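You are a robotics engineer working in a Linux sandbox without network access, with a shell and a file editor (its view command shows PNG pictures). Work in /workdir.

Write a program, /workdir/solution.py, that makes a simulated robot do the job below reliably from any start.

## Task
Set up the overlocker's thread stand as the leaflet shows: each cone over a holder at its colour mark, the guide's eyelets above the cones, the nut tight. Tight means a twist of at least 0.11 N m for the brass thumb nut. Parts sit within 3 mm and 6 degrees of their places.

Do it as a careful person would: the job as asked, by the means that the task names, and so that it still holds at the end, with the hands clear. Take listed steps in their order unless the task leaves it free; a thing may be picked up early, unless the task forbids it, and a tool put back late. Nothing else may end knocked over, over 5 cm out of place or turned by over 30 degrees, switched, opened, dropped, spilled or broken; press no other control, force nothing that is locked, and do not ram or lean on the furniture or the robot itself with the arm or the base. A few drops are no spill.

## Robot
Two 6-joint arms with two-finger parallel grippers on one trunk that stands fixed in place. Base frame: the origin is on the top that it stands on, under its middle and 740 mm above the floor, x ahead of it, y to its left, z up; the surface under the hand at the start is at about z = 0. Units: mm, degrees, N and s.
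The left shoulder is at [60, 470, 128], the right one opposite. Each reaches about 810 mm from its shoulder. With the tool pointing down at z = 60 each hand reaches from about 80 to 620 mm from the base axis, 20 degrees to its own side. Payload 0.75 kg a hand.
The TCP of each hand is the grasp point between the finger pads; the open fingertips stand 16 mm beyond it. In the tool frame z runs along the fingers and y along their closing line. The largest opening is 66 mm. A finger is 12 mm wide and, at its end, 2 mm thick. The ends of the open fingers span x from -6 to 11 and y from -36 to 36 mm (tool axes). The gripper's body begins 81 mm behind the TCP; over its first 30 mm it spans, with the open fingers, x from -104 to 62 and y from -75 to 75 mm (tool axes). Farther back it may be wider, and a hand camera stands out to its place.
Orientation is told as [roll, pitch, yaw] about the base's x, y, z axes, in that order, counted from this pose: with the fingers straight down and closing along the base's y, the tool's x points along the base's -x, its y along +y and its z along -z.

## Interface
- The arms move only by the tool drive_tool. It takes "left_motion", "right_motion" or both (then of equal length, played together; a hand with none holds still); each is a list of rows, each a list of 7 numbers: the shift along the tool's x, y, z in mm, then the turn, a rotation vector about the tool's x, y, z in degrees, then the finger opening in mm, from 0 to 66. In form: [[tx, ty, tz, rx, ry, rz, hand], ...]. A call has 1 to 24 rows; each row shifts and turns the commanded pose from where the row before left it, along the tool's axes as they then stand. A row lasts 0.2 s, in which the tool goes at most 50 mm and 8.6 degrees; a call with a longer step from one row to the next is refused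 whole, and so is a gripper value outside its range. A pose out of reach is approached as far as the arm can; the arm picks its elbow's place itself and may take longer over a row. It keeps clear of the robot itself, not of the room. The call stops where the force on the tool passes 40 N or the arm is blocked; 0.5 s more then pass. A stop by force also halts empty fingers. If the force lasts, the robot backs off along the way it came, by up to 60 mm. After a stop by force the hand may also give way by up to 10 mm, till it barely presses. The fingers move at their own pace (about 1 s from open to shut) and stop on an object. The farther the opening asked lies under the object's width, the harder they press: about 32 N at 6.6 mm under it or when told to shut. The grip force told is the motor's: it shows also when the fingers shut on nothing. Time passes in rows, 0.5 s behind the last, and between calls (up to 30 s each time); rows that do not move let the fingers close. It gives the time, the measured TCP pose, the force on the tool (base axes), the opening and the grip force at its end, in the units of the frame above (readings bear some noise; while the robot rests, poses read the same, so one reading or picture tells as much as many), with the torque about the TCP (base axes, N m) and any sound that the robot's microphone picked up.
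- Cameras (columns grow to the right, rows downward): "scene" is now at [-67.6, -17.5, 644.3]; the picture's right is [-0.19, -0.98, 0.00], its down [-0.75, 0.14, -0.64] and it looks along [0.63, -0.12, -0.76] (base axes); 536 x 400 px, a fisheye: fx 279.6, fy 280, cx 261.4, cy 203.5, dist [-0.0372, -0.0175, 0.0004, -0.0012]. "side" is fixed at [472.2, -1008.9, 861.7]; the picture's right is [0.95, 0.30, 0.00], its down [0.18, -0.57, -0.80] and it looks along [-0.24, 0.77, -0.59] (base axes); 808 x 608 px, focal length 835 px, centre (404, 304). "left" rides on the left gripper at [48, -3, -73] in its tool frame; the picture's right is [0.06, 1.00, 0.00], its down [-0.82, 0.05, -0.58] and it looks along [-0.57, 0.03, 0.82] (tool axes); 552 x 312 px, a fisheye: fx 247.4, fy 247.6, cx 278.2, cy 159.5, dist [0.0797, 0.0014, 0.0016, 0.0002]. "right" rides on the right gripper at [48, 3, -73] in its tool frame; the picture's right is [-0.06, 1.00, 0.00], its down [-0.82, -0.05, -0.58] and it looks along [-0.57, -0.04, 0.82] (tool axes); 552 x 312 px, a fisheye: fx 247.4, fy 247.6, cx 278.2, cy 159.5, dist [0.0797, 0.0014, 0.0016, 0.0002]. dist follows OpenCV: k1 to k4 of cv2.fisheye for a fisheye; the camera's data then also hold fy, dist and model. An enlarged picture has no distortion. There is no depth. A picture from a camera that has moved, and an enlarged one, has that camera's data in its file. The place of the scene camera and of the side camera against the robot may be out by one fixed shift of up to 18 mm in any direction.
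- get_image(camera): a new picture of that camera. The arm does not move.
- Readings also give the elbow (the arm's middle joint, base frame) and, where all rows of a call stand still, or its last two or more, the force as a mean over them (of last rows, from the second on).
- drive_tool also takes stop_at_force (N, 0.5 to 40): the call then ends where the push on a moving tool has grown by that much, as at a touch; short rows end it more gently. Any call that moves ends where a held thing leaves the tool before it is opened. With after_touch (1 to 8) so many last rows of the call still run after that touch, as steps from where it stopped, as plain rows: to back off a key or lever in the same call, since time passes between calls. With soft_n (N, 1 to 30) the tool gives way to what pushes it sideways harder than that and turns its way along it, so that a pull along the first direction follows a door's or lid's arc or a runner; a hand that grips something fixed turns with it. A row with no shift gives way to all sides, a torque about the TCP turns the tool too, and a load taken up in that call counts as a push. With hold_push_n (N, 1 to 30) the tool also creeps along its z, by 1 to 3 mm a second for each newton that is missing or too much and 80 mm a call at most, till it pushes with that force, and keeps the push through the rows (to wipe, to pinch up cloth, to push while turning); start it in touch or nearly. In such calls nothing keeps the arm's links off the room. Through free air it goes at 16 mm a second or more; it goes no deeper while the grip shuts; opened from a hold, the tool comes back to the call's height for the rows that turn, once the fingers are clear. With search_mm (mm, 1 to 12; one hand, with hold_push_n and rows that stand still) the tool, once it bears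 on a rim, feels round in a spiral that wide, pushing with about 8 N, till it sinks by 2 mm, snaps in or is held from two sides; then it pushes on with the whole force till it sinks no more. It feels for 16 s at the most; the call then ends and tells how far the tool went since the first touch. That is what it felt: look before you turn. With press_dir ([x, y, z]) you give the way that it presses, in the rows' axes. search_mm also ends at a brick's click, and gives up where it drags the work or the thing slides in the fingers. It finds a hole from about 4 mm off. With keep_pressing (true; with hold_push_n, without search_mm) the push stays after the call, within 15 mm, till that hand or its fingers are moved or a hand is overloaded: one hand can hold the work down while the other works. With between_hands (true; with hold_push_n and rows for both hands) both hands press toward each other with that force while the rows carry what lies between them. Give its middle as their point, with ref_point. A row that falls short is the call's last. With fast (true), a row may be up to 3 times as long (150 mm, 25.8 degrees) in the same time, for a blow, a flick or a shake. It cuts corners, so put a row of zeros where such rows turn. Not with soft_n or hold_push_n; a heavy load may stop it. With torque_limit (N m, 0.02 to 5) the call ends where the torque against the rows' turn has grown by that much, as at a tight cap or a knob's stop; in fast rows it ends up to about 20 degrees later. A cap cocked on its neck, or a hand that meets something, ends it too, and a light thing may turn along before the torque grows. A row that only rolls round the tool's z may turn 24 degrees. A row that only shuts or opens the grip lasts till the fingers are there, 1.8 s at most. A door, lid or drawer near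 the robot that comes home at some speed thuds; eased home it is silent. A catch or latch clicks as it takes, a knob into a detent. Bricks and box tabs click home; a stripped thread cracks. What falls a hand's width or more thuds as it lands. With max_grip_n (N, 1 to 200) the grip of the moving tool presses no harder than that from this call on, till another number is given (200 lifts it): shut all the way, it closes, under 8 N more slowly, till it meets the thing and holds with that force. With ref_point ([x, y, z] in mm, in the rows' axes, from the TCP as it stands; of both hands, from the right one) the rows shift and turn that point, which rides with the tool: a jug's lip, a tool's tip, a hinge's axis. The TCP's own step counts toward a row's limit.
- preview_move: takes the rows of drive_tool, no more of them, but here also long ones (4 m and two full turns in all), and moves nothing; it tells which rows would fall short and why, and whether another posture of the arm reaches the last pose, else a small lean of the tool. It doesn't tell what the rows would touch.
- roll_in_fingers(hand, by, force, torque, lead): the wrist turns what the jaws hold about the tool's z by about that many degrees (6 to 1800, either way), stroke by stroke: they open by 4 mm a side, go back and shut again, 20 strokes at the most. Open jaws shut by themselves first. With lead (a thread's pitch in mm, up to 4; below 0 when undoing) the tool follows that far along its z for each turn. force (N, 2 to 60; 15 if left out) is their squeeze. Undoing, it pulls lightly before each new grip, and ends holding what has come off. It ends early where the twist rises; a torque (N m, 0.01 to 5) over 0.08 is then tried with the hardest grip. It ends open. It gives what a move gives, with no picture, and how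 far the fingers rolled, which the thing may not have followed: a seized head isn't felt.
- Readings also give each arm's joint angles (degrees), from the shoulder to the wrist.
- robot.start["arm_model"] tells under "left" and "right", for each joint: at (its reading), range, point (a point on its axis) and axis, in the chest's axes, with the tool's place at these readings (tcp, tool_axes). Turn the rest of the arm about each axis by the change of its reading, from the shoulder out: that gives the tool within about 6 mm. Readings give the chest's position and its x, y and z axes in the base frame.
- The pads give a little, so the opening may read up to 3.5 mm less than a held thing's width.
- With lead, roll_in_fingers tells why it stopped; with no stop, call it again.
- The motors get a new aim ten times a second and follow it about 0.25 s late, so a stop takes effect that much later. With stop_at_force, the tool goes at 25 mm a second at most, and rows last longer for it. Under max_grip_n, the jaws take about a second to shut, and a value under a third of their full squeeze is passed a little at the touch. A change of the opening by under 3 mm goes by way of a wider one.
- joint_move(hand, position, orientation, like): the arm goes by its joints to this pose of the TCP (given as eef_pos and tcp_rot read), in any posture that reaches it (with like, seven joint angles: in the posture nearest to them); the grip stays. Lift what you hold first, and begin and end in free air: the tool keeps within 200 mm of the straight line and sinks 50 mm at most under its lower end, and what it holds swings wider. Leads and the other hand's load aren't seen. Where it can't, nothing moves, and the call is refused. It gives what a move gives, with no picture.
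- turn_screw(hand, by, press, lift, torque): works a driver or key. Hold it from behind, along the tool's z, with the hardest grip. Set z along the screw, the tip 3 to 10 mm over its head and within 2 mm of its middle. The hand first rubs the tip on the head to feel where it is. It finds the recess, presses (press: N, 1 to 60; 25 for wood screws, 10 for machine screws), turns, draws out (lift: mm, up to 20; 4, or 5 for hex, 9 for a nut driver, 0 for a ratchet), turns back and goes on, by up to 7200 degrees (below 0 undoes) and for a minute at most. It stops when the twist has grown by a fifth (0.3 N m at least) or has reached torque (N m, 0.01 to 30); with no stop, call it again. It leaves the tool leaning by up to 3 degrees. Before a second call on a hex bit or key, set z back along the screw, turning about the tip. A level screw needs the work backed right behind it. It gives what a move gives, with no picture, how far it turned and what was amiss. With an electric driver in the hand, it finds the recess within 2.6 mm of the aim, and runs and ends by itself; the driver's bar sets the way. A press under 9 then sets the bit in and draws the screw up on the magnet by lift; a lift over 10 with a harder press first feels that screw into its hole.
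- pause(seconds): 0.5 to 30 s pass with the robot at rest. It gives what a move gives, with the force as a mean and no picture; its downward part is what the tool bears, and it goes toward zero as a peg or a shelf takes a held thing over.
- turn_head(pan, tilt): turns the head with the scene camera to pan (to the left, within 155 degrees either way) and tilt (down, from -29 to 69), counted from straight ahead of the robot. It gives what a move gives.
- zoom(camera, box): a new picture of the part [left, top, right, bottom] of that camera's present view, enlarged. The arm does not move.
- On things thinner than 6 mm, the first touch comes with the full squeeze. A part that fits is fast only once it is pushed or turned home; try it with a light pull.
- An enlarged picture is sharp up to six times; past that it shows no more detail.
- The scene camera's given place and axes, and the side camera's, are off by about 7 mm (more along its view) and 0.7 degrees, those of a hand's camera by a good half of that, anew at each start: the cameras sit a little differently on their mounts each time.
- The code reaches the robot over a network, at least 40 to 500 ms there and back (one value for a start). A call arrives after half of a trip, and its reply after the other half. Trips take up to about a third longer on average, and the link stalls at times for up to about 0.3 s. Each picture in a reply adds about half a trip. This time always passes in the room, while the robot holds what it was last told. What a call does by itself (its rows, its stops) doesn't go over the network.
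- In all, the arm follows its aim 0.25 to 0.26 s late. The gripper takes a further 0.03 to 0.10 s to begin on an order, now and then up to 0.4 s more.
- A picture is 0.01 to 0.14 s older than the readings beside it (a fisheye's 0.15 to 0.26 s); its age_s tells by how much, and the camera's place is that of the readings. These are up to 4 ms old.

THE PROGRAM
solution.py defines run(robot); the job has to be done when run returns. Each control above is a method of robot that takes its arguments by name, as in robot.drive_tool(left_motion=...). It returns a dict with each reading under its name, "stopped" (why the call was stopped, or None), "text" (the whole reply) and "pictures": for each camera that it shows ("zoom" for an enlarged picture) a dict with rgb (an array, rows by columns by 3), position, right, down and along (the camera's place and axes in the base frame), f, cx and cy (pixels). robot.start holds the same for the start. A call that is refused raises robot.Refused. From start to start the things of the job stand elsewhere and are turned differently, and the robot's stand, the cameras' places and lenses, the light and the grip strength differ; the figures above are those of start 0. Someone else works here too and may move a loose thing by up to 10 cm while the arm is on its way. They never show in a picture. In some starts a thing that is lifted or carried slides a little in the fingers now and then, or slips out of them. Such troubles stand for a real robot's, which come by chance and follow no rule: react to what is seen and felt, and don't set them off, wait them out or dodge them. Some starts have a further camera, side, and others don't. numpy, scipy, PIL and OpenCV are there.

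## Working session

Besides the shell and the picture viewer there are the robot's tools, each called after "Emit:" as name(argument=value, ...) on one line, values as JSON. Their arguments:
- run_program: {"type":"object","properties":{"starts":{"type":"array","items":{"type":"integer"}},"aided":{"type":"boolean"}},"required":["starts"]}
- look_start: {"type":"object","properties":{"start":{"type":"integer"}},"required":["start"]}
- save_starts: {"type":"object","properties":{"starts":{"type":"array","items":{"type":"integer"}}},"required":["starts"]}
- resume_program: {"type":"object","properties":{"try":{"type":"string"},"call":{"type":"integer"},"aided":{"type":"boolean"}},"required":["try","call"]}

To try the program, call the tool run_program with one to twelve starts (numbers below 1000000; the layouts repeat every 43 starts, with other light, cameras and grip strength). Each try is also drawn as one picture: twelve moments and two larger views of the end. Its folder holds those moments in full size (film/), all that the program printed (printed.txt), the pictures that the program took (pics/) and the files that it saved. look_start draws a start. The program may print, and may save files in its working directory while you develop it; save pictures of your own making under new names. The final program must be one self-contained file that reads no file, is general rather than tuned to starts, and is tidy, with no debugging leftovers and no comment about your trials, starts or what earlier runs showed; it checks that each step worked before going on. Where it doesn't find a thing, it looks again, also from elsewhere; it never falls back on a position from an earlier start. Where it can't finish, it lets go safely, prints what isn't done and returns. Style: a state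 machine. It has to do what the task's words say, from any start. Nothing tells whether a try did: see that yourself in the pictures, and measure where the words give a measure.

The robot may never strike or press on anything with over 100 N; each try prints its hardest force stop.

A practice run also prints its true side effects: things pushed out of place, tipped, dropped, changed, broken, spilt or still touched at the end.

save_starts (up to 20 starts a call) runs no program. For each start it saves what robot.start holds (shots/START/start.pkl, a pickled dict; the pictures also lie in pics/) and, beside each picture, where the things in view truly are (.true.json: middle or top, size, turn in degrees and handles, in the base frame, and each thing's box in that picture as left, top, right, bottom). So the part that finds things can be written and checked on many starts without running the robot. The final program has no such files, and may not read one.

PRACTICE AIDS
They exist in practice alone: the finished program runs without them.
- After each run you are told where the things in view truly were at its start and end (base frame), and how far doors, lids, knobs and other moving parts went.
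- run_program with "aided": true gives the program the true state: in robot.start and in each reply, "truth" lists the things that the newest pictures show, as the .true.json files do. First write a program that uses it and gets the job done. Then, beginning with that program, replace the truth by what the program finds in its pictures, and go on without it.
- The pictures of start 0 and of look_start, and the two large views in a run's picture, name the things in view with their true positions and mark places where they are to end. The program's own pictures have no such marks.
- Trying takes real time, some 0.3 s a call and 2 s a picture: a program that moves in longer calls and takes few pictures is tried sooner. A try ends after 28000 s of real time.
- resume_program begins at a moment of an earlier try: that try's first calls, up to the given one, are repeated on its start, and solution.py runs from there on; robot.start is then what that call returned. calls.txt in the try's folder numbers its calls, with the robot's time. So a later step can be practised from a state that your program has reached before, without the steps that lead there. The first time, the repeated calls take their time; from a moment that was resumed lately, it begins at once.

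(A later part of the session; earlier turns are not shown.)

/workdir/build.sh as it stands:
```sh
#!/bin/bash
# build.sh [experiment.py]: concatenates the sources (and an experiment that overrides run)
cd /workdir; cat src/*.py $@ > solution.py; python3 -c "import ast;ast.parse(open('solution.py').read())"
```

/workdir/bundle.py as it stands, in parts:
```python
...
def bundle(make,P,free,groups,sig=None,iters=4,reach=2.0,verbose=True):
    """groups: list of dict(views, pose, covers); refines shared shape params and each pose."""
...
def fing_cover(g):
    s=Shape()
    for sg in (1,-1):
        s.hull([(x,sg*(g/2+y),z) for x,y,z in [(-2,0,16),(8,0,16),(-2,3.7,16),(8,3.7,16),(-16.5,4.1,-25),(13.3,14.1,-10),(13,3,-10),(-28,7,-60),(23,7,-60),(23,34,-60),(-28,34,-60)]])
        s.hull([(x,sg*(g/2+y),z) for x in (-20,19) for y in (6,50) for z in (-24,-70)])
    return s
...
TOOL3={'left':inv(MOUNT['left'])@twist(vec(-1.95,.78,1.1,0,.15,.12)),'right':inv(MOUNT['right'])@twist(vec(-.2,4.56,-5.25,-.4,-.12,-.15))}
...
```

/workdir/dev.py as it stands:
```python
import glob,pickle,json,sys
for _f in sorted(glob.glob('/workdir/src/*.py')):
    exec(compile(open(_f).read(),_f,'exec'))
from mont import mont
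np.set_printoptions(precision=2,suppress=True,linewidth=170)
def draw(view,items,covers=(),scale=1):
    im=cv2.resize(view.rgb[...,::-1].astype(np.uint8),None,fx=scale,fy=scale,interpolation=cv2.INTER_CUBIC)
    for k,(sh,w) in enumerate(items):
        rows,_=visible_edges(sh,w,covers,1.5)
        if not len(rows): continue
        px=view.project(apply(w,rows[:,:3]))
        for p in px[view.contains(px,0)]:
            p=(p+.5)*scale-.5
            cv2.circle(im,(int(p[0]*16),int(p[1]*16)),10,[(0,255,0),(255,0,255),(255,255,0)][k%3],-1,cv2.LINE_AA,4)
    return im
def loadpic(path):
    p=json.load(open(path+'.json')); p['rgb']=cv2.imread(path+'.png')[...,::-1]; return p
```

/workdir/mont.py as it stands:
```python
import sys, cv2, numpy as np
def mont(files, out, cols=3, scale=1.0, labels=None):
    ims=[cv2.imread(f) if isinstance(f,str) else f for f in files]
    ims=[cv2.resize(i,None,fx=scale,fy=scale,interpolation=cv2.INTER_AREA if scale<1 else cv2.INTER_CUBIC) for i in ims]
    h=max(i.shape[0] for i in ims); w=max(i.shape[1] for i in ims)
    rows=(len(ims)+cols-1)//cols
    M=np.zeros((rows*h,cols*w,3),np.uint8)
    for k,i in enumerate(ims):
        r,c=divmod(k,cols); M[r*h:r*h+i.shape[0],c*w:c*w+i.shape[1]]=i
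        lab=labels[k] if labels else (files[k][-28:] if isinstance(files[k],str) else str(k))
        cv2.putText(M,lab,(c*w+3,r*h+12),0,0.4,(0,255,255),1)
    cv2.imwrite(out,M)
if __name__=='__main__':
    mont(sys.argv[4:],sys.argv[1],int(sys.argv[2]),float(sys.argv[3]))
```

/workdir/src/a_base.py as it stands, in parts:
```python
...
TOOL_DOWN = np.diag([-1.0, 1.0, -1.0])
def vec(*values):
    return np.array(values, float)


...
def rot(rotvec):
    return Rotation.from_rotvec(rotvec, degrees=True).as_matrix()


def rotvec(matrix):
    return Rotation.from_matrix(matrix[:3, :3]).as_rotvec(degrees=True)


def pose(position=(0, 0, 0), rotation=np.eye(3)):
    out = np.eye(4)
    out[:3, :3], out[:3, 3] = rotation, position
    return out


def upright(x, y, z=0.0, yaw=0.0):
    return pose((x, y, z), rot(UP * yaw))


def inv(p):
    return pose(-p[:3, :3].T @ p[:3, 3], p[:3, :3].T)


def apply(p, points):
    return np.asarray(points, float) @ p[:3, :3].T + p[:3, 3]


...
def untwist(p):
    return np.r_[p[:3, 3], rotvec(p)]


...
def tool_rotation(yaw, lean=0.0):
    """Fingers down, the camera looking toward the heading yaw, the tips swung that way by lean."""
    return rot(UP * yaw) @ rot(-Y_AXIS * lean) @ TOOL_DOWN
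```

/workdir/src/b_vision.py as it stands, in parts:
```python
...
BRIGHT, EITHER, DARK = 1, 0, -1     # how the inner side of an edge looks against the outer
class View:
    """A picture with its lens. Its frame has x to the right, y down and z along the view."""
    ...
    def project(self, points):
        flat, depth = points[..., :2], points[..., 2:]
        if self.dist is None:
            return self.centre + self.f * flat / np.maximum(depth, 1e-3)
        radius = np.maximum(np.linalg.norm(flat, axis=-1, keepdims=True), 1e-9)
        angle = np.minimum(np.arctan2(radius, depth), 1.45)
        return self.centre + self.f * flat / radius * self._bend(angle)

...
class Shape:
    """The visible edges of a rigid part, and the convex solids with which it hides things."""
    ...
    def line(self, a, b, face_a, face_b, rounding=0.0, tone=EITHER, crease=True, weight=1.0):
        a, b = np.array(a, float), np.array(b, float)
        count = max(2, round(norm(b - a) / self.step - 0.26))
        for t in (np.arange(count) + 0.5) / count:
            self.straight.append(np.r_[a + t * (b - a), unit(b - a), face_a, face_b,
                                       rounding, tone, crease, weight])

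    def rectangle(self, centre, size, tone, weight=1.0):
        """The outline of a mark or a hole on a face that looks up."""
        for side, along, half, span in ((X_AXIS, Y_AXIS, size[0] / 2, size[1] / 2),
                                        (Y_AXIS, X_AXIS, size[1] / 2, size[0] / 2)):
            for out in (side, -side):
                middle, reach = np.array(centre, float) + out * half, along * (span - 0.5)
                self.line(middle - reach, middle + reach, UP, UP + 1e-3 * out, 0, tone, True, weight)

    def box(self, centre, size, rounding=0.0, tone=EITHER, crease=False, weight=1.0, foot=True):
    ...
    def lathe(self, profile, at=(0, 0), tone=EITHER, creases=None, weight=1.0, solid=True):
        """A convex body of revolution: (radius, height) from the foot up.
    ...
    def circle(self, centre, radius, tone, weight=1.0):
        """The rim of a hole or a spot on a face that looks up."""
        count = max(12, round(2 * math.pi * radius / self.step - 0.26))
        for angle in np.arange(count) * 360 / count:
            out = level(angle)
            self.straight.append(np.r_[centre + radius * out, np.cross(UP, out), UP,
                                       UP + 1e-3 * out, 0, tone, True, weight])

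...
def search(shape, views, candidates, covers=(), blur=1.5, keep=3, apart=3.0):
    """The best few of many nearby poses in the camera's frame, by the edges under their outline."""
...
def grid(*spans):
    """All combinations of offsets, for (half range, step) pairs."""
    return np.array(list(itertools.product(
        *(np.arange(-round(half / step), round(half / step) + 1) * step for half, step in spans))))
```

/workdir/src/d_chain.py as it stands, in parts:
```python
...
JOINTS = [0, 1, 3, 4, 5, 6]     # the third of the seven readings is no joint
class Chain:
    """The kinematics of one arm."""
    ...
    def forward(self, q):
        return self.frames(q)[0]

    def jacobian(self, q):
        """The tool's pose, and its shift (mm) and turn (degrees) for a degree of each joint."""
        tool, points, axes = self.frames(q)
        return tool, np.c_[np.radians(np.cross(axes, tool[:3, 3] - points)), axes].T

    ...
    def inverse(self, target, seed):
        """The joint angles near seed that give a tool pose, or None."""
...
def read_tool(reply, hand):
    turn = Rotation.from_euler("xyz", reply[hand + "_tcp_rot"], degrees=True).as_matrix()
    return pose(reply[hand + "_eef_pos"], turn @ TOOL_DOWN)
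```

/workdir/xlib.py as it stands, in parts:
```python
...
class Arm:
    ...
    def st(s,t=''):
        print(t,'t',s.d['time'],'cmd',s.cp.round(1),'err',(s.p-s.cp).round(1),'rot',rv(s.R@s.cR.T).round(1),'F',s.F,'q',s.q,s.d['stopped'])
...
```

```bash
cd /workdir; cat > t11.py <<'E'
from dev import *
try:
    import matplotlib; print('mpl ok')
except Exception as e: print(e)
ims=[]
for s in (1,5):
    L=pickle.load(open(f'runs/007_start{s}/log.pkl','rb')); st=pickle.load(open(f'shots/{s}/start.pkl','rb'))
    for h in('left','right'):
        ch=Chain(st['arm_model'][h],pose([0,0,128]))
        E=[];TAU=[]
        for l in L:
            d=l['d']; T=read_tool(d,h); q0=np.array(d[h+'_joint angles'])[JOINTS]
            F,J=ch.jacobian(q0); Wt=np.array([10,10,10,25,25,25.])
            miss=np.r_[T[:3,3]-F[:3,3],rotvec(T[:3,:3]@F[:3,:3].T)]
            A=np.r_[J*Wt[:,None],np.eye(6)*25]; q=q0+np.linalg.lstsq(A,np.r_[miss*Wt,np.zeros(6)],rcond=None)[0]
            E.append(q-l['qc'][h]); TAU.append(np.degrees(J[:3].T@d[h+'_ft_force'])/1000+J[3:].T@d[h+'_torque'])
        E=np.array(E); TAU=np.array(TAU)
        print(s,h,'Kp',[np.polyfit(E[:47,j],TAU[:47,j],1).round(2) for j in range(6)],'res',np.array([np.std(TAU[:47,j]-np.polyval(np.polyfit(E[:47,j],TAU[:47,j],1),E[:47,j])) for j in range(6)]))
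        for k in range(3):
            e=E[47*k:47*k+47]; up=np.r_[e[9:11],e[33:35]].mean(0); dn=e[22:25].mean(0); print('   centre',(up+dn)/2,'half',(dn-up)/2,'big',e[35]-dn,e[41]-up)
        im=np.full((400,780,3),255,np.uint8)
        for y in np.arange(-1,2.1,.5): cv2.line(im,(0,int(270-y*130)),(780,int(270-y*130)),(200,200,200) if y else (0,0,0),1)
        for j,c in enumerate([(0,0,255),(0,160,0),(255,0,0),(0,180,180),(200,0,200),(100,100,100)]):
            cv2.polylines(im,[np.int32(np.c_[np.arange(len(E))*5.5,270-E[:,j]*130])],False,c,1,cv2.LINE_AA)
        ims.append(im)
mont(ims,'v/a.png',2)
E
python3 t11.py
```

```text
No module named 'matplotlib'
1 left Kp [array([ 1.13, -0.11]), array([ 2.23, -1.76]), array([ 5.8 , -2.59]), array([1.02, 0.  ]), array([ 3.51, -0.22]), array([ 0.17, -0.01])] res [0.28 1.15 1.97 0.18 0.97 0.04]
   centre [-0.01  1.05  0.41 -0.07  0.03 -0.01] half [0.18 0.88 0.18 0.07 0.21 0.23] big [ 0.11 -0.08  0.29  0.25  0.23  0.1 ] [ 0.34 -0.16 -0.31 -0.18  0.03  0.38]
   centre [0.07 0.71 0.42 0.04 0.02 0.19] half [0.08 0.67 0.46 0.1  0.28 0.1 ] big [-0.01  0.18  0.03 -0.16 -0.1   0.02] [-0.21 -0.2   0.04 -0.15 -0.14 -0.24]
   centre [-0.02  1.22  0.31  0.03  0.01 -0.02] half [0.21 0.83 0.39 0.2  0.21 0.32] big [-0.17  0.29 -0.24 -0.07  0.35 -0.35] [-0.05 -0.18 -0.08  0.02  0.1  -0.08]
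1 right Kp [array([ 1.76, -0.07]), array([ 2.32, -1.66]), array([ 3.68, -2.27]), array([0.91, 0.05]), array([ 3.08, -0.01]), array([ 0.22, -0.02])] res [0.23 1.1  2.02 0.15 0.95 0.04]
   centre [ 0.02  1.06  0.55 -0.04 -0.12  0.06] half [0.1  0.85 0.42 0.18 0.15 0.07] big [-0.06 -0.28  0.53 -0.14  0.04  0.04] [ 0.14 -0.45  0.49 -0.18 -0.27  0.15]
   centre [-0.05  0.81  0.45  0.02 -0.06 -0.07] half [ 0.11  0.76  0.43  0.06  0.24 -0.04] big [-0.08  0.07 -0.16  0.11  0.18  0.01] [-0.05 -0.3  -0.05 -0.03 -0.03 -0.37]
   centre [-0.05  1.17  0.38 -0.   -0.09 -0.06] half [ 0.12  0.84  0.41  0.13  0.17 -0.07] big [-0.03  0.19  0.19  0.09  0.11 -0.05] [-0.02 -0.33  0.28 -0.11 -0.21  0.08]
5 left Kp [array([ 1.28, -0.04]), array([ 2.83, -2.37]), array([ 5.68, -2.73]), array([0.78, 0.05]), array([ 4.82, -0.27]), array([ 0.2 , -0.03])] res [0.3  1.13 1.61 0.17 0.9  0.04]
   centre [ 0.03  1.1   0.48 -0.02  0.07  0.21] half [0.15 0.83 0.47 0.05 0.17 0.21] big [-0.05  0.05  0.05  0.04  0.14 -0.14] [ 0.04 -0.14 -0.07 -0.25 -0.15  0.03]
   centre [-0.07  0.79  0.38  0.03 -0.01 -0.13] half [0.04 0.77 0.43 0.14 0.18 0.08] big [ 0.25 -0.02  0.07 -0.1   0.2   0.29] [-0.12 -0.24  0.1   0.08 -0.31 -0.16]
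   centre [ 0.    1.14  0.36 -0.03 -0.03  0.06] half [0.11 0.87 0.34 0.05 0.3  0.18] big [ 0.04  0.08  0.16  0.15  0.12 -0.07] [-0.13 -0.03 -0.19  0.03  0.12 -0.22]
5 right Kp [array([ 1.77, -0.1 ]), array([ 2.39, -1.59]), array([ 6.01, -3.25]), array([0.76, 0.02]), array([4.33, 0.34]), array([ 0.04, -0.01])] res [0.28 1.13 2.07 0.18 0.94 0.04]
   centre [ 0.03  1.04  0.58  0.01 -0.06 -0.03] half [ 0.16  0.86  0.39  0.2   0.21 -0.07] big [ 0.07  0.05  0.24 -0.24  0.02  0.56] [ 0.12 -0.43  0.12 -0.28 -0.27  0.23]
   centre [ 0.05  0.77  0.43  0.02 -0.02  0.14] half [0.11 0.72 0.55 0.19 0.1  0.01] big [-0.07  0.03  0.11  0.05  0.12  0.11] [-0.22  0.04 -0.07  0.07 -0.02 -0.42]
   centre [ 0.01  1.2   0.36  0.04  0.04 -0.07] half [0.12 0.87 0.47 0.2  0.26 0.04] big [ 0.04  0.09  0.   -0.08  0.19  0.21] [-0.23 -0.23 -0.1  -0.02 -0.08 -0.09]
```

View /workdir/v/a.png

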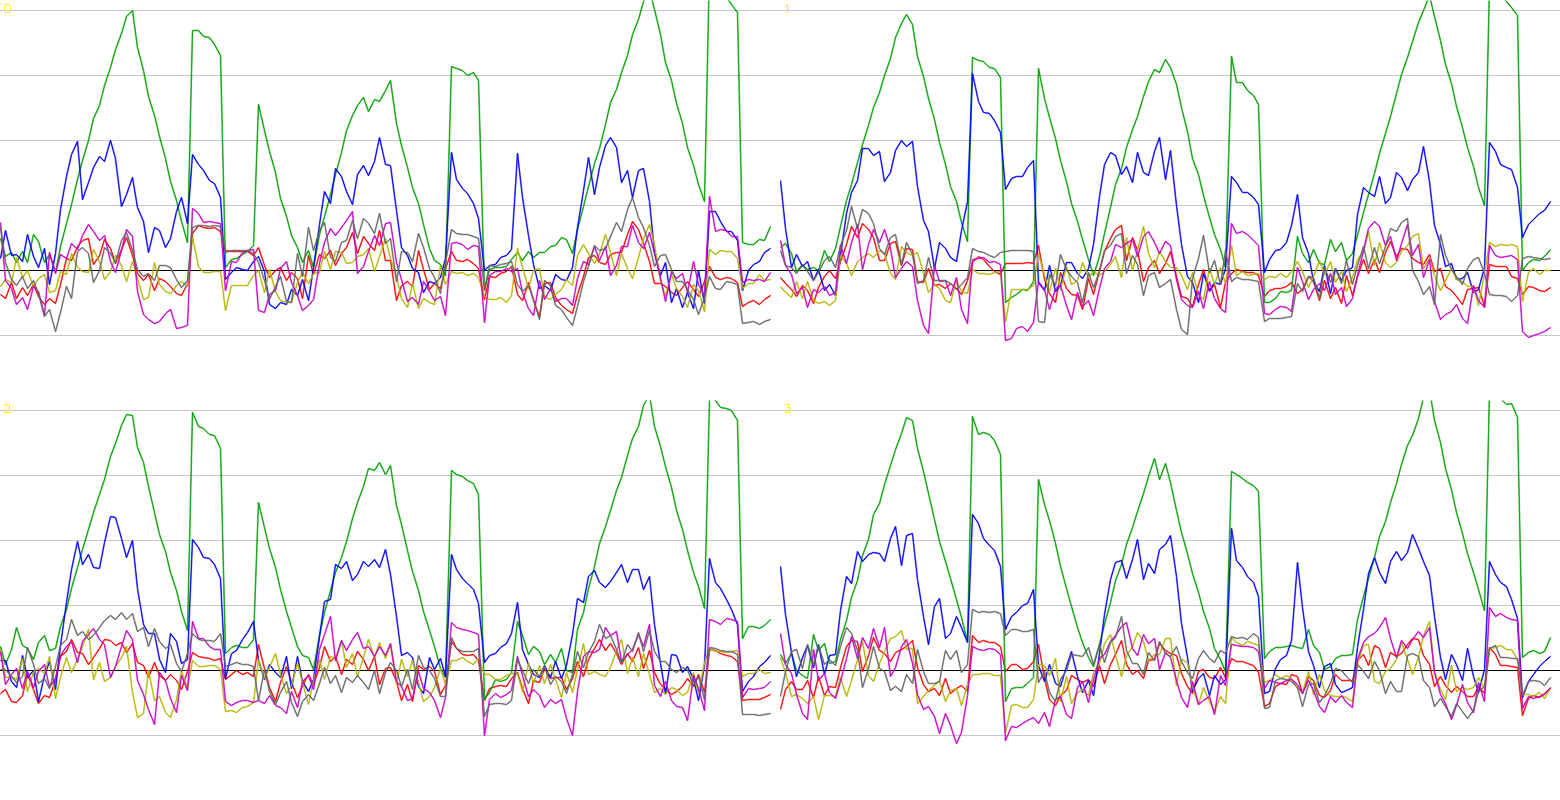

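```bash
cd /workdir; cat > t12.py <<'E'
from dev import *
s=5;h='left'
L=pickle.load(open(f'runs/007_start{s}/log.pkl','rb')); st=pickle.load(open(f'shots/{s}/start.pkl','rb'))
ch=Chain(st['arm_model'][h],pose([0,0,128]))
for l in L[:47]:
    d=l['d']; T=read_tool(d,h); q0=np.array(d[h+'_joint angles'])[JOINTS]; F,J=ch.jacobian(q0)
    tau=np.degrees(J[:3].T@d[h+'_ft_force'])/1000*np.pi/180*57.3/1+J[3:].T@d[h+'_torque']
    print(l['qc'][h],q0-l['qc'][h],d[h+'_eef_pos'],(T[:3,3]-F[:3,3]).round(1),np.degrees(J[:3].T@d[h+'_ft_force']).round(0)/1000+(J[3:].T@d[h+'_torque']))
E
python3 t12.py
```

```text
[55.69  4.23 91.01  0.93 72.84 -4.54] [-0.19  0.17  0.09  0.17  0.16  0.04] [295.4, 120.9, 198.1] [ 0.1 -0.1 -0. ] [-0.08 -1.77 -1.69  0.11 -0.1   0.04]
[55.84  4.38 91.31  1.08 72.99 -4.39] [-0.14  0.02  0.09 -0.08 -0.09 -0.01] [294.0, 120.9, 196.4] [ 0.1 -0.2 -0. ] [-0.06 -2.04 -2.59 -0.01 -0.69 -0.04]
[55.99  4.53 91.61  1.23 73.14 -4.24] [-0.19  0.17 -0.11 -0.03 -0.04 -0.06] [292.6, 121.3, 193.4] [ 0.3  0.4 -0.1] [-0.5  -2.54 -2.44 -0.31 -0.79 -0.04]
[56.14  4.68 91.91  1.38 73.29 -4.09] [-0.24  0.32 -0.11 -0.08  0.01 -0.11] [290.7, 121.5, 189.6] [ 0.1 -0.1  0.1] [-0.24 -2.51 -2.46 -0.19 -0.8  -0.05]
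[56.29  4.83 92.21  1.53 73.44 -3.94] [-0.19  0.17  0.09  0.07 -0.14 -0.06] [287.3, 122.0, 186.3] [-0.1  0.1 -0.3] [ 0.04 -2.49 -2.95 -0.05 -0.88 -0.05]
[56.44  4.98 92.51  1.68 73.59 -3.79] [-0.04  0.12 -0.01 -0.18  0.01  0.19] [285.0, 122.0, 184.5] [ 0.1 -0.4 -0. ] [-0.26 -1.29 -0.8  -0.09 -0.15 -0.01]
[56.59  5.13 92.81  1.83 73.74 -3.64] [-0.19  0.07 -0.01 -0.03 -0.14  0.04] [283.0, 122.6, 182.0] [-0.4 -0.2 -0.1] [-0.07 -2.49 -2.81 -0.08 -0.72 -0.06]
[56.74  5.28 93.11  1.98 73.89 -3.49] [-0.24  0.22 -0.21  0.02  0.01 -0.11] [281.8, 122.9, 179.5] [ 0.2 -0.1  0.2] [-0.53 -2.06 -2.46 -0.33 -0.94 -0.04]
[56.89  5.43 93.41  2.13 74.04 -3.34] [-0.19  0.27 -0.01 -0.03  0.06 -0.06] [278.8, 124.1, 175.2] [ 0.2 -0.2  0.2] [-0.17 -1.64 -0.83 -0.19 -0.03 -0.04]
[57.04  5.58 93.71  2.28 74.19 -3.19] [-0.24  0.12  0.09  0.12 -0.09 -0.11] [276.3, 124.4, 172.7] [ 0.1 -0.4 -0.1] [ 0.29 -2.61 -2.52  0.15 -0.52 -0.01]
[57.19  5.73 94.01  2.43 74.34 -3.04] [-0.09  0.17 -0.11 -0.23 -0.04  0.04] [274.5, 124.5, 171.0] [ 0.1 -0.3  0.3] [-0.13 -2.15 -2.52  0.1  -0.99 -0.01]
[57.04  5.58 93.71  2.28 74.19 -3.19] [ 0.06  0.32  0.19 -0.08  0.11  0.19] [274.1, 124.6, 170.6] [-0.3 -0.2 -0.1] [ 0.37 -0.67  0.38  0.13  0.51 -0.01]
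[56.89  5.43 93.41  2.13 74.04 -3.34] [0.11 0.47 0.49 0.07 0.16 0.24] [274.8, 124.9, 170.6] [-0.4 -0.  -0.1] [0.34 0.52 2.88 0.25 1.88 0.08]
[56.74  5.28 93.11  1.98 73.89 -3.49] [0.26 0.62 0.79 0.02 0.21 0.39] [276.3, 125.1, 170.8] [0.3 0.1 0. ] [0.14 1.26 3.37 0.1  2.01 0.  ]
[56.59  5.13 92.81  1.83 73.74 -3.64] [0.11 0.77 0.99 0.07 0.06 0.24] [278.7, 124.9, 171.3] [-0.2 -0.2 -0.1] [0.63 2.26 4.41 0.32 2.3  0.04]
[56.44  4.98 92.51  1.68 73.59 -3.79] [0.16 0.92 0.79 0.22 0.21 0.29] [280.9, 124.0, 174.0] [ 0.2  0.3 -0.2] [0.4  2.53 4.56 0.24 1.9  0.07]
[56.29  4.83 92.21  1.53 73.44 -3.94] [0.01 1.07 0.89 0.27 0.26 0.24] [283.1, 123.8, 175.3] [-0.3 -0.2 -0.1] [0.55 2.91 4.63 0.31 1.99 0.08]
[56.14  4.68 91.91  1.38 73.29 -4.09] [ 0.06  1.22  0.79 -0.08  0.31  0.29] [286.3, 123.5, 177.7] [-0.3 -0.1  0.1] [-0.    2.65  4.15  0.03  1.68  0.05]
[55.99  4.53 91.61  1.23 73.14 -4.24] [0.11 1.37 0.79 0.07 0.26 0.34] [288.0, 122.1, 179.6] [-0.3 -0.3  0.2] [-0.02  3.12  4.05 -0.16  1.37 -0.01]
[55.84  4.38 91.31  1.08 72.99 -4.39] [ 0.26  1.52  0.99 -0.08  0.21  0.39] [289.9, 122.2, 180.5] [0.2 0.1 0.4] [0.37 2.97 3.46 0.26 1.28 0.06]
[55.69  4.23 91.01  0.93 72.84 -4.54] [ 0.21  1.57  1.19 -0.03 -0.04  0.44] [292.3, 121.4, 181.1] [ 0.1 -0.2 -0.5] [0.16 3.05 2.49 0.15 0.59 0.05]
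[55.54  4.08 90.71  0.78 72.69 -4.69] [0.16 1.72 1.19 0.02 0.01 0.39] [294.4, 121.1, 183.3] [-0.2 -0.2 -0.1] [0.36 3.28 3.35 0.26 0.96 0.08]
[55.39  3.93 90.41  0.63 72.54 -4.84] [0.21 1.87 0.99 0.07 0.16 0.44] [296.4, 120.3, 186.0] [-0.2  0.1 -0.2] [0.32 3.44 3.17 0.25 0.73 0.04]
[55.24  3.78 90.11  0.48 72.39 -4.99] [0.16 1.92 0.89 0.22 0.31 0.39] [299.1, 119.8, 189.1] [ 0.4 -0.  -0.2] [0.15 3.49 2.98 0.18 0.57 0.08]
[55.09  3.63 89.81  0.33 72.24 -5.14] [ 0.21  1.97  0.99 -0.13  0.26  0.44] [301.6, 120.1, 191.4] [0.2 0.1 0.1] [0.01 3.35 2.42 0.06 0.4  0.01]
[55.24  3.78 90.11  0.48 72.39 -4.99] [ 0.06  1.72  0.59 -0.38 -0.09  0.29] [302.1, 119.6, 192.6] [-0.2  0.2 -0.2] [-0.23  1.38 -2.05 -0.13 -1.89 -0.05]
[55.39  3.93 90.41  0.63 72.54 -4.84] [ 0.01  1.57  0.39 -0.33 -0.14  0.34] [300.8, 118.8, 192.2] [ 0.1 -0.4  0. ] [-0.75 -0.14 -3.12 -0.38 -2.41 -0.05]
[55.54  4.08 90.71  0.78 72.69 -4.69] [-0.04  1.42  0.29  0.02 -0.29  0.19] [298.5, 118.6, 191.1] [0.2 0.1 0.1] [ 0.24 -0.88 -5.19  0.04 -3.42 -0.03]
[55.69  4.23 91.01  0.93 72.84 -4.54] [ 0.01  1.27  0.29 -0.23 -0.44  0.34] [296.2, 118.8, 189.7] [-0.4 -0.1  0.5] [-0.39 -1.07 -4.5  -0.11 -2.82 -0.  ]
[55.84  4.38 91.31  1.08 72.99 -4.39] [-0.04  1.02  0.09 -0.18  0.01  0.19] [294.2, 120.1, 188.9] [ 0.2 -0.1 -0.1] [-0.31 -0.56 -2.4  -0.12 -1.69 -0.01]
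[55.99  4.53 91.61  1.23 73.14 -4.24] [-0.09  0.87 -0.01 -0.33 -0.04  0.14] [292.8, 120.5, 187.5] [ 0.1 -0.3 -0.3] [-0.18 -1.42 -3.92 -0.15 -2.37 -0.05]
[56.14  4.68 91.91  1.38 73.29 -4.09] [-0.04  0.72  0.29 -0.38 -0.19  0.19] [289.9, 121.6, 184.1] [ 0.  -0.2 -0.2] [ 0.27 -1.7  -4.04  0.03 -1.93 -0.05]
[56.29  4.83 92.21  1.53 73.44 -3.94] [-0.09  0.57  0.19 -0.23 -0.34  0.04] [287.8, 121.6, 182.7] [-0.2  0.1 -0.5] [-0.74 -1.59 -3.64 -0.41 -1.84 -0.06]
[56.44  4.98 92.51  1.68 73.59 -3.79] [-0.14  0.42  0.09  0.02  0.01 -0.01] [285.2, 122.2, 181.8] [ 0.4 -0.3 -0. ] [-0.54 -1.74 -2.63 -0.33 -1.27 -0.04]
[56.59  5.13 92.81  1.83 73.74 -3.64] [ 0.01  0.27  0.09 -0.13 -0.14  0.14] [282.6, 122.4, 179.9] [ 0.3  0.  -0.2] [-0.69 -1.88 -2.89 -0.25 -1.19 -0.02]
[54.49  3.03 88.61 -0.27 71.64 -5.74] [0.11 1.97 0.99 0.07 0.36 0.24] [309.8, 119.1, 203.1] [-0.3 -0.1 -0.2] [-0.01  3.4   2.69  0.12  0.6   0.1 ]
[54.49  3.03 88.61 -0.27 71.64 -5.74] [0.11 1.87 0.99 0.07 0.26 0.24] [310.5, 118.8, 204.5] [ 0.3 -0.2  0.3] [0.34 3.3  2.19 0.25 0.27 0.04]
[54.49  3.03 88.61 -0.27 71.64 -5.74] [0.11 1.87 0.89 0.07 0.26 0.24] [310.7, 118.7, 205.0] [0.3 0.  0.2] [0.24 2.61 1.71 0.24 0.25 0.06]
[54.49  3.03 88.61 -0.27 71.64 -5.74] [0.11 1.87 0.89 0.07 0.16 0.24] [310.8, 118.6, 205.5] [0.2 0.2 0.6] [ 0.34  2.64  1.33  0.25 -0.06  0.07]
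[54.49  3.03 88.61 -0.27 71.64 -5.74] [0.11 1.77 0.79 0.07 0.16 0.24] [311.1, 118.5, 205.8] [ 0.4  0.3 -0.4] [ 0.29  1.88  0.63  0.22 -0.23  0.06]
[54.49  3.03 88.61 -0.27 71.64 -5.74] [ 0.11  1.67  0.69 -0.03  0.16  0.24] [311.2, 118.2, 207.2] [ 0.  -0.  -0.4] [ 0.2   2.04  0.26  0.2  -0.62  0.07]
[56.59  5.13 92.81  1.83 73.74 -3.64] [-0.09  0.17 -0.01 -0.33 -0.24  0.04] [283.8, 122.3, 182.1] [-0.1 -0.3  0.7] [-0.27 -2.02 -2.45 -0.25 -0.93 -0.07]
[56.59  5.13 92.81  1.83 73.74 -3.64] [-0.09  0.17  0.19 -0.33 -0.24  0.04] [283.2, 122.6, 180.7] [-0.2 -0.7  0.4] [-0.11 -2.19 -2.29 -0.16 -0.66 -0.05]
[56.59  5.13 92.81  1.83 73.74 -3.64] [ 0.01  0.17  0.19 -0.33 -0.24  0.04] [283.0, 122.7, 180.4] [ 0.2 -0.2  0.1] [-0.38 -1.98 -1.6  -0.26 -0.26 -0.03]
[56.59  5.13 92.81  1.83 73.74 -3.64] [ 0.01  0.17  0.19 -0.23 -0.24  0.04] [282.8, 123.2, 180.0] [ 0.3  0.5 -0.3] [-0.4  -2.   -2.12 -0.22 -0.62 -0.01]
[56.59  5.13 92.81  1.83 73.74 -3.64] [ 0.01  0.17  0.29 -0.23 -0.24  0.04] [282.6, 123.3, 179.7] [ 0.3  0.2 -0. ] [ 0.03 -1.8  -1.73 -0.13 -0.47 -0.08]
[56.59  5.13 92.81  1.83 73.74 -3.64] [ 0.01  0.27  0.39 -0.23 -0.24  0.04] [282.6, 123.6, 178.8] [0.5 0.2 0.3] [-0.38 -1.06 -0.7  -0.25 -0.07 -0.03]
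```

```bash
cd /workdir; cat > x/sysid2.py <<'E'
def run(robot):
    np.set_printoptions(precision=2,suppress=True,linewidth=170)
    h='left'; d=robot.start; ch=Chain(d['arm_model'][h],pose([0,0,128]))
    T=pose([295,100,200],tool_rotation(-60,10))
    d=robot.joint_move(hand=h,position=list(T[:3,3]),orientation=list(Rotation.from_matrix(T[:3,:3]@TOOL_DOWN).as_euler('xyz',degrees=True)))
    S=dict(cmd=T,qc=ch.inverse(T,np.array(d[h+'_joint angles'])[JOINTS]))
    def step(dq,n=1,**kw):
        rows=[]
        for i in range(n):
            S['qc']=S['qc']+dq/n; T=ch.forward(S['qc']); rows.append([*map(float,untwist(inv(S['cmd'])@T)),66]); S['cmd']=T
        d=robot.drive_tool(left_motion=rows,**kw); T=read_tool(d,h); q0=np.array(d[h+'_joint angles'])[JOINTS]
        return np.r_[T[:3,3]-S['cmd'][:3,3],q0-S['qc']]
    for name,dq,n,kw in [('centre',vec(0,-.8,-.3,0,0,0),1,{}),('tiny',vec(0,0,0,0,0,.001),1,{}),('small',vec(0,0,0,0,0,.05),1,{}),('q7',vec(0,0,0,0,0,.5),1,{}),('q7big',vec(0,0,0,0,0,5),1,{}),
                         ('q1 .02',vec(.02,0,0,0,0,0),1,{}),('q1 .1',vec(.1,0,0,0,0,0),1,{}),('q1 .5',vec(.5,0,0,0,0,0),1,{}),('q1 .5/6',vec(-.5,0,0,0,0,0),6,{}),('q1 .1 saf',vec(-.1,0,0,0,0,0),1,dict(stop_at_force=30))]:
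        R=np.array([step(dq,n,**kw) for i in range(1 if name=='centre' else 14)])
        print(name,'std of diff',np.diff(R,axis=0).std(0) if len(R)>1 else ''); print('    y',R[:,0],'\n    q1',R[:,3],'\n    q4',R[:,6])
E
./build.sh x/sysid2.py
```

```text
(no output)
```

Emit:
run_program(starts=[1])

```text
start 1: the program ran to its end; ended at 156 s after 128 calls; force stops 0; side effects: none; picture: runs/008_start1/film.png
truly, at the start (base frame, mm): white cone holder middle [99.0, 261.0, 20.0], turned 93.0 degrees; white cone holder middle [198.0, 223.0, 20.0], turned -167.0 degrees; white cone holder middle [320.0, 272.0, 20.0], turned -85.0 degrees; white cone holder middle [240.0, 372.0, 20.0], turned -118.0 degrees; yellow thread cone middle [454.0, -283.0, 55.0], turned 62.0 degrees; teal thread cone middle [167.0, -191.0, 55.0], turned 147.0 degrees; black thread cone middle [369.0, -370.0, 55.0], turned -81.0 degrees; red thread cone middle [264.0, -243.0, 55.0], turned -79.0 degrees; silver lower mast middle [440.0, 335.0, 59.0], turned -90.0 degrees; black upper mast middle [440.0, 265.0, 53.0], turned -90.0 degrees; grey thread guide middle [452.0, -13.0, 7.0], turned -95.0 degrees; brass thumb nut middle [432.0, 188.0, 6.0], turned 20.0 degrees
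truly, at the end (base frame, mm): white cone holder middle [99.0, 261.0, 20.0], turned 93.0 degrees; white cone holder middle [198.0, 223.0, 20.0], turned -167.0 degrees; white cone holder middle [320.0, 272.0, 20.0], turned -85.0 degrees; white cone holder middle [240.0, 372.0, 20.0], turned -118.0 degrees; yellow thread cone middle [454.0, -283.0, 55.0], turned 62.0 degrees; teal thread cone middle [167.0, -191.0, 55.0], turned 147.0 degrees; black thread cone middle [369.0, -370.0, 55.0], turned -81.0 degrees; red thread cone middle [264.0, -243.0, 55.0], turned -79.0 degrees; silver lower mast middle [440.0, 335.0, 59.0], turned -90.0 degrees; black upper mast middle [440.0, 265.0, 53.0], turned -90.0 degrees; grey thread guide middle [452.0, -13.0, 7.0], turned -95.0 degrees; brass thumb nut middle [432.0, 188.0, 6.0], turned 20.0 degrees; leaflet middle [651.0, 73.0, 133.0], turned -86.0 degrees
.03] 
    q1 [0.03 0.03 0.03 0.03 0.03 0.03 0.03 0.03 0.03 0.03 0.03 0.03 0.03 0.03] 
    q4 [-0.07 -0.07 -0.07 -0.07 -0.07 -0.07 -0.07 -0.07 -0.07 -0.07 -0.07 -0.07 -0.07 -0.07]
q7 std of diff [0.41 0.47 0.15 0.   0.   0.04 0.11 0.13 0.25]
    y [-0.43 -0.23 -0.23 -0.73 -0.73  0.17 -0.63 -0.63 -0.83 -0.43 -0.33 -0.63 -0.23 -0.23] 
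    q1 [0.03 0.03 0.03 0.03 0.03 0.03 0.03 0.03 0.03 0.03 0.03 0.03 0.03 0.03] 
    q4 [-0.07  0.03 -0.07  0.03  0.13 -0.17  0.03  0.03  0.03  0.03  0.03  0.03  0.03  0.03]
q7big std of diff [0.17 0.14 0.06 0.03 0.03 0.04 0.06 0.05 0.21]
    y [0.06 0.56 0.75 0.65 0.44 0.34 0.33 0.43 0.22 0.22 0.21 0.21 0.2  0.2 ] 
    q1 [ 0.03  0.03  0.03  0.03  0.03 -0.07 -0.07 -0.07 -0.07 -0.07 -0.07 -0.07 -0.07 -0.07] 
    q4 [ 0.03  0.03 -0.07 -0.07  0.03  0.03  0.03  0.03 -0.07 -0.07  0.03  0.03  0.03  0.03]
q1 .02 std of diff [0.08 0.06 0.07 0.03 0.   0.04 0.   0.03 0.03]
    y [0.23 0.36 0.48 0.61 0.74 0.77 0.8  0.93 0.96 1.09 1.12 0.95 1.08 1.11] 
    q1 [-0.09 -0.11 -0.13 -0.05 -0.07 -0.09 -0.11 -0.13 -0.15 -0.17 -0.19 -0.21 -0.23 -0.25] 
    q4 [0.03 0.03 0.03 0.03 0.03 0.03 0.03 0.03 0.03 0.03 0.03 0.03 0.03 0.03]
q1 .1 std of diff [0.43 0.36 0.18 0.07 0.   0.04 0.06 0.05 0.1 ]
    y [1.46 1.71 1.56 1.11 1.46 1.71 2.26 1.81 2.47 1.92 2.28 2.73 2.69 2.05] 
    q1 [-0.25 -0.25 -0.15 -0.15 -0.15 -0.25 -0.35 -0.35 -0.45 -0.35 -0.45 -0.45 -0.45 -0.35] 
    q4 [ 0.03 -0.07 -0.17 -0.17 -0.17 -0.07 -0.07 -0.07 -0.07 -0.07  0.03  0.03  0.03  0.03]
q1 .5 std of diff [0.38 0.2  0.14 0.07 0.03 0.05 0.05 0.04 0.09]
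    y [2.34 2.66 2.59 2.73 1.9  2.07 2.67 2.58 2.5  2.44 1.69 1.66 1.94 2.14] 
    q1 [-0.45 -0.45 -0.45 -0.45 -0.35 -0.25 -0.35 -0.35 -0.35 -0.35 -0.25 -0.15 -0.25 -0.25] 
    q4 [ 0.03  0.03  0.03  0.03  0.03 -0.17 -0.17 -0.17 -0.17 -0.17 -0.17 -0.17 -0.17 -0.17]
q1 .5/6 std of diff [0.5  0.34 0.57 0.11 0.03 0.09 0.15 0.12 0.1 ]
    y [-0.86 -0.54 -0.21 -1.06 -0.5  -0.32 -1.03 -0.73 -1.2  -0.87 -1.21 -1.74 -1.46 -2.25] 
    q1 [ 0.15  0.05  0.05  0.15  0.05 -0.05  0.15  0.05  0.25  0.15  0.25  0.25  0.25  0.35] 
    q4 [-0.17 -0.17 -0.17 -0.17 -0.17  0.03 -0.27  0.03 -0.27 -0.27 -0.27 -0.27 -0.27 -0.27]
q1 .1 saf std of diff [0.41 0.29 0.08 0.06 0.04 0.04 0.   0.   0.04]
    y [-1.41 -1.47 -2.02 -1.68 -2.23 -1.79 -1.74 -1.99 -1.54 -2.19 -2.74 -2.59 -2.24 -2.79] 
    q1 [0.25 0.25 0.25 0.25 0.25 0.25 0.25 0.25 0.15 0.25 0.35 0.25 0.25 0.35] 
    q4 [-0.27 -0.27 -0.27 -0.27 -0.27 -0.27 -0.27 -0.27 -0.27 -0.27 -0.27 -0.27 -0.27 -0.27]
```

```bash
cd /workdir; head -10 runs/008_start1/printed.txt
```

```text
centre std of diff 
    y [0.07] 
    q1 [-0.07] 
    q4 [-0.07]
tiny std of diff [0.07 0.11 0.1  0.03 0.03 0.04 0.   0.   0.  ]
    y [ 0.17  0.17  0.17  0.17  0.27  0.27  0.27  0.07  0.07  0.07  0.07  0.07 -0.03 -0.03] 
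    q1 [-0.07 -0.07 -0.07 -0.07 -0.07 -0.07 -0.07 -0.07 -0.07 -0.07 -0.07 -0.07  0.03  0.03] 
    q4 [-0.07 -0.07 -0.07 -0.07 -0.07 -0.07 -0.07 -0.07 -0.07 -0.07 -0.07 -0.07 -0.07 -0.07]
small std of diff [0.09 0.1  0.12 0.   0.03 0.05 0.   0.05 0.08]
    y [-0.03 -0.03 -0.03  0.07  0.07  0.07 -0.03 -0.03 -0.03  0.07 -0.03  0.17  0.07 -0.03] 
```

```bash
cd /workdir; cat > t13.py <<'E'
from bundle import *
L=pickle.load(open('runs/006_start3/log.pkl','rb')); L5=pickle.load(open('runs/005_start3/log.pkl','rb')); st=pickle.load(open('shots/3/start.pkl','rb'))
CAL={'left':([0.76,0.34,-0.21,-1.61,-0.74,-4.68],[.16,.48,-.31,-.22]),'right':([0.96,0.14,-0.27,-0.93,-2.65,-0.08],[4.38,0.92,0.17,0.75])}
CH={h:Chain(st['arm_model'][h],pose([0,0,128])) for h in CAL}; W=upright(205,-50)
def cam(l):
    h=l.get('h',l['n']); d=l['d']; q=CH[h].inverse(read_tool(d,h),np.array(d[h+'_joint angles'])[JOINTS])
    return W@inv(W@upright(*CAL[h][1]))@CH[h].forward(q+CAL[h][0])@inv(TOOL3[h])
side=[View(l['z']) for l in L5[:9]]; scene=[View(loadpic(f'runs/003_start3/pics/{k:03d}_zoom')) for k in range(8,14)]
def fixc(vs,c): return pose(vs[0].pose[:3,3]+c[:3],rot(c[3:])@vs[0].pose[:3,:3])
CS=fixc(side,vec(1.83,2.72,-14.34,.04,.7,.03)); CC=fixc(scene,vec(1.29,1.16,-7.34,.01,-.31,-.4))
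def groups(sh,T,idx,sv,cv,yaw=.3,span=4):
    G=[]
    for i in idx:
        l=L[i]; w=inv(cam(l))@T; cov=[(fing_cover(66),TOOL3[l['h']])]; vs=[View(l['z'])]
        c=search(sh,vs,[w@pose(d) for d in grid((span,.5),(span,.5),(0,1))],cov)
        G.append(dict(views=vs,pose=c[0],guess=w,sigma=[1.5,1.5,.4,.15,.15,yaw],covers=cov))
    for vs,C in (([side[k] for k in sv],CS),([scene[k] for k in cv],CC)):
        if vs: w=inv(C)@T; G.append(dict(views=vs,pose=w,guess=w,sigma=[.7,.7,.3,.1,.1,yaw]))
    return G
def mk_holder(P):
    s=Shape(1.5); s.lathe([(P['r0'],0),(P['r1'],P['h1']),(P['r2'],P['h2']),(P['r3'],P['H'])],tone=BRIGHT,creases={3:BRIGHT}); s.circle(vec(0,0,P['H']),P['rh'],DARK); return s
def mk_cone(P):
    s=Shape(2); s.lathe([(P['rb'],0),(P['rb2'],P['h0'])],tone=BRIGHT); s.lathe([(P['r0'],P['h0']),(P['r1'],P['h1'])],creases={1:BRIGHT}); s.lathe([(P['r2'],P['h1']),(P['r3'],P['H'])],tone=BRIGHT,creases={1:BRIGHT}); s.circle(vec(0,0,P['H']),P['rh'],DARK); return s
def mk_nut(P):
    s=Shape(1); s.lathe([(P['r'],0),(P['r'],P['H'])],creases={1:EITHER}); s.circle(vec(0,0,P['H']),P['rh'],DARK); return s
def mk_lower(P):
    s=Shape(1); s.box((0,0,(P['h']+24)/2),(P['x'],P['y'],P['h']-24),crease=True,foot=False); s.box((0,0,(P['h']+P['H'])/2),(P['tx'],P['ty'],P['H']-P['h']),crease=True,foot=False); return s
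def mk_upper(P):
    s=Shape(1); s.box((0,0,(P['h']+24)/2),(P['x'],P['y'],P['h']-24),0,DARK,crease=True,foot=False); s.box((0,0,(P['h']+P['t'])/2),(P['tx'],P['ty'],P['t']-P['h']),0,DARK,crease=True,foot=False)
    s.lathe([(P['r'],P['t']),(P['r'],P['H']-1),(P['rt'],P['H'])],tone=BRIGHT); return s
def mk_guide(P):
    s=Shape(2); s.box((0,0,P['H']/2),(P['w'],P['L'],P['H']),P['r'],BRIGHT); s.rectangle((0,0,P['H']),(P['hx'],P['hy']),DARK)
    for y in (-117,-39,39,117):
        s.lathe([(P['er'],P['e0']),(P['er'],P['e1'])],(P['ex'],y),creases={1:EITHER}); s.circle(vec(P['ex'],y,P['e1']),P['eh'],DARK)
        s.box((-30.5,y,P['az']),(44,P['aw'],P['ah']),0,BRIGHT)
    return s
def mk_rack(P):
    s=Shape(2); s.box((0,0,P['H']/2),(P['w'],P['L'],P['H']),P['r'],BRIGHT)
    for y in (35,-35): s.rectangle((0,y,P['H']),(P['hx'],P['hy']),DARK); s.box((0,y,60),(12,18,100),weight=0)
    return s
ims=[]
for name,mk,P,T,idx,sv,cv in [
 ('holder',mk_holder,dict(r0=21,r1=23,h1=10,r2=23,h2=15,r3=17,H=40,rh=3.5),upright(201,169),[9,10,11],[0,1],[1,4]),
 ('cone',mk_cone,dict(rb=27.5,rb2=27,h0=4,r0=27.5,r1=18.5,h1=99,r2=11.5,r3=10,H=110,rh=7),upright(230,-327),[31,32,33],[6],[5]),
 ('nut',mk_nut,dict(r=12,H=12,rh=2.8),upright(264,118),[12,13,14],[1,2],[1]),
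 ('lower',mk_lower,dict(x=12,y=18,h=96,tx=7,ty=12,H=110),upright(290,285,4),[15,16,17,18],[1],[1]),
 ('upper',mk_upper,dict(x=12,y=18,h=70,t=83,tx=7,ty=12,r=2.5,rt=1.8,H=99),upright(290,215,4),[19,20,21,16],[1],[1]),
 ('guide',mk_guide,dict(H=14,w=16,L=260,r=2,hx=7.6,hy=12.6,er=7,e0=2,e1=8,ex=-60,eh=3,az=5,aw=6,ah=5),upright(314.5,-94.3,0,2.6),[35,36,37,38,39,40,41],[3,4],[2]),
 ('rack',mk_rack,dict(H=24,w=44,L=130,r=2,hx=14,hy=20),upright(290,250),[22,23,15,17,19],[1],[1])]:
    if len(sys.argv)>1 and name not in sys.argv: continue
    G=groups(mk(P),T,idx,sv,cv); print(name)
    P=bundle(mk,P,[k for k in P if not(name=='holder' and k=='h1')],G,iters=5,reach=6,verbose=False); P=bundle(mk,P,list(P),G,iters=4,reach=2.5)
    for g in (G[1],G[-2]):
        im=draw(g['views'][0],[(mk(P),g['pose'])],g.get('covers',()),2); u=g['views'][0].project(apply(g['pose'],[0,0,P['H']*.6]))*2; u=np.clip(u,250,vec(im.shape[1],im.shape[0])-250).astype(int)
        ims.append(im[u[1]-250:u[1]+250,u[0]-250:u[0]+250])
mont(ims,'v/a.png',4,.8)
E
python3 t13.py
```

```text
holder
support,spread [0.99 0.19] 5
r0=23.02(0.05)  r1=23.08(0.04)  h1=9.51(1.59)  r2=22.97(1.83)  h2=14.14(0.22)  r3=17.98(1.83)  H=40.03(0.12)  rh=3.46(0.03)
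cone
support,spread [0.5 0.6] 5
rb=27.78(1.83)  rb2=26.82(1.83)  h0=4.54(0.32)  r0=27.85(0.07)  r1=19.52(0.06)  h1=97.31(0.27)  r2=11.47(0.06)  r3=10.05(0.08)  H=109.26(0.26)  rh=6.94(0.08)
nut
support,spread [0.76 0.58] 5
r=11.66(1.83)  H=10.38(0.09)  rh=2.74(0.08)
lower
support,spread [0.87 0.32] 6
x=12.08(0.05)  y=17.93(0.06)  h=92.52(0.35)  tx=6.05(0.05)  ty=11.99(0.06)  H=107.94(0.33)
upper
support,spread [0.77 0.45] 6
x=11.57(0.06)  y=17.11(0.07)  h=69.46(0.39)  t=82.17(0.38)  tx=6.07(0.09)  ty=12.00(0.09)  r=2.41(0.03)  rt=1.64(0.42)  H=98.36(0.55)
guide
support,spread [0.88 0.34] 9
H=14.14(0.16)  w=15.94(0.06)  L=259.60(0.16)  r=2.01(0.14)  hx=6.76(0.08)  hy=12.75(0.12)  er=6.97(0.02)  e0=2.90(0.14)  e1=8.90(0.12)  ex=-59.86(0.05)  eh=2.78(0.03)  az=5.26(0.13)  aw=5.14(0.07)  ah=4.70(0.19)
rack
support,spread [0.74 0.5 ] 7
H=21.25(0.25)  w=47.24(0.21)  L=130.44(0.19)  r=2.36(0.31)  hx=17.09(0.17)  hy=20.84(0.12)
```

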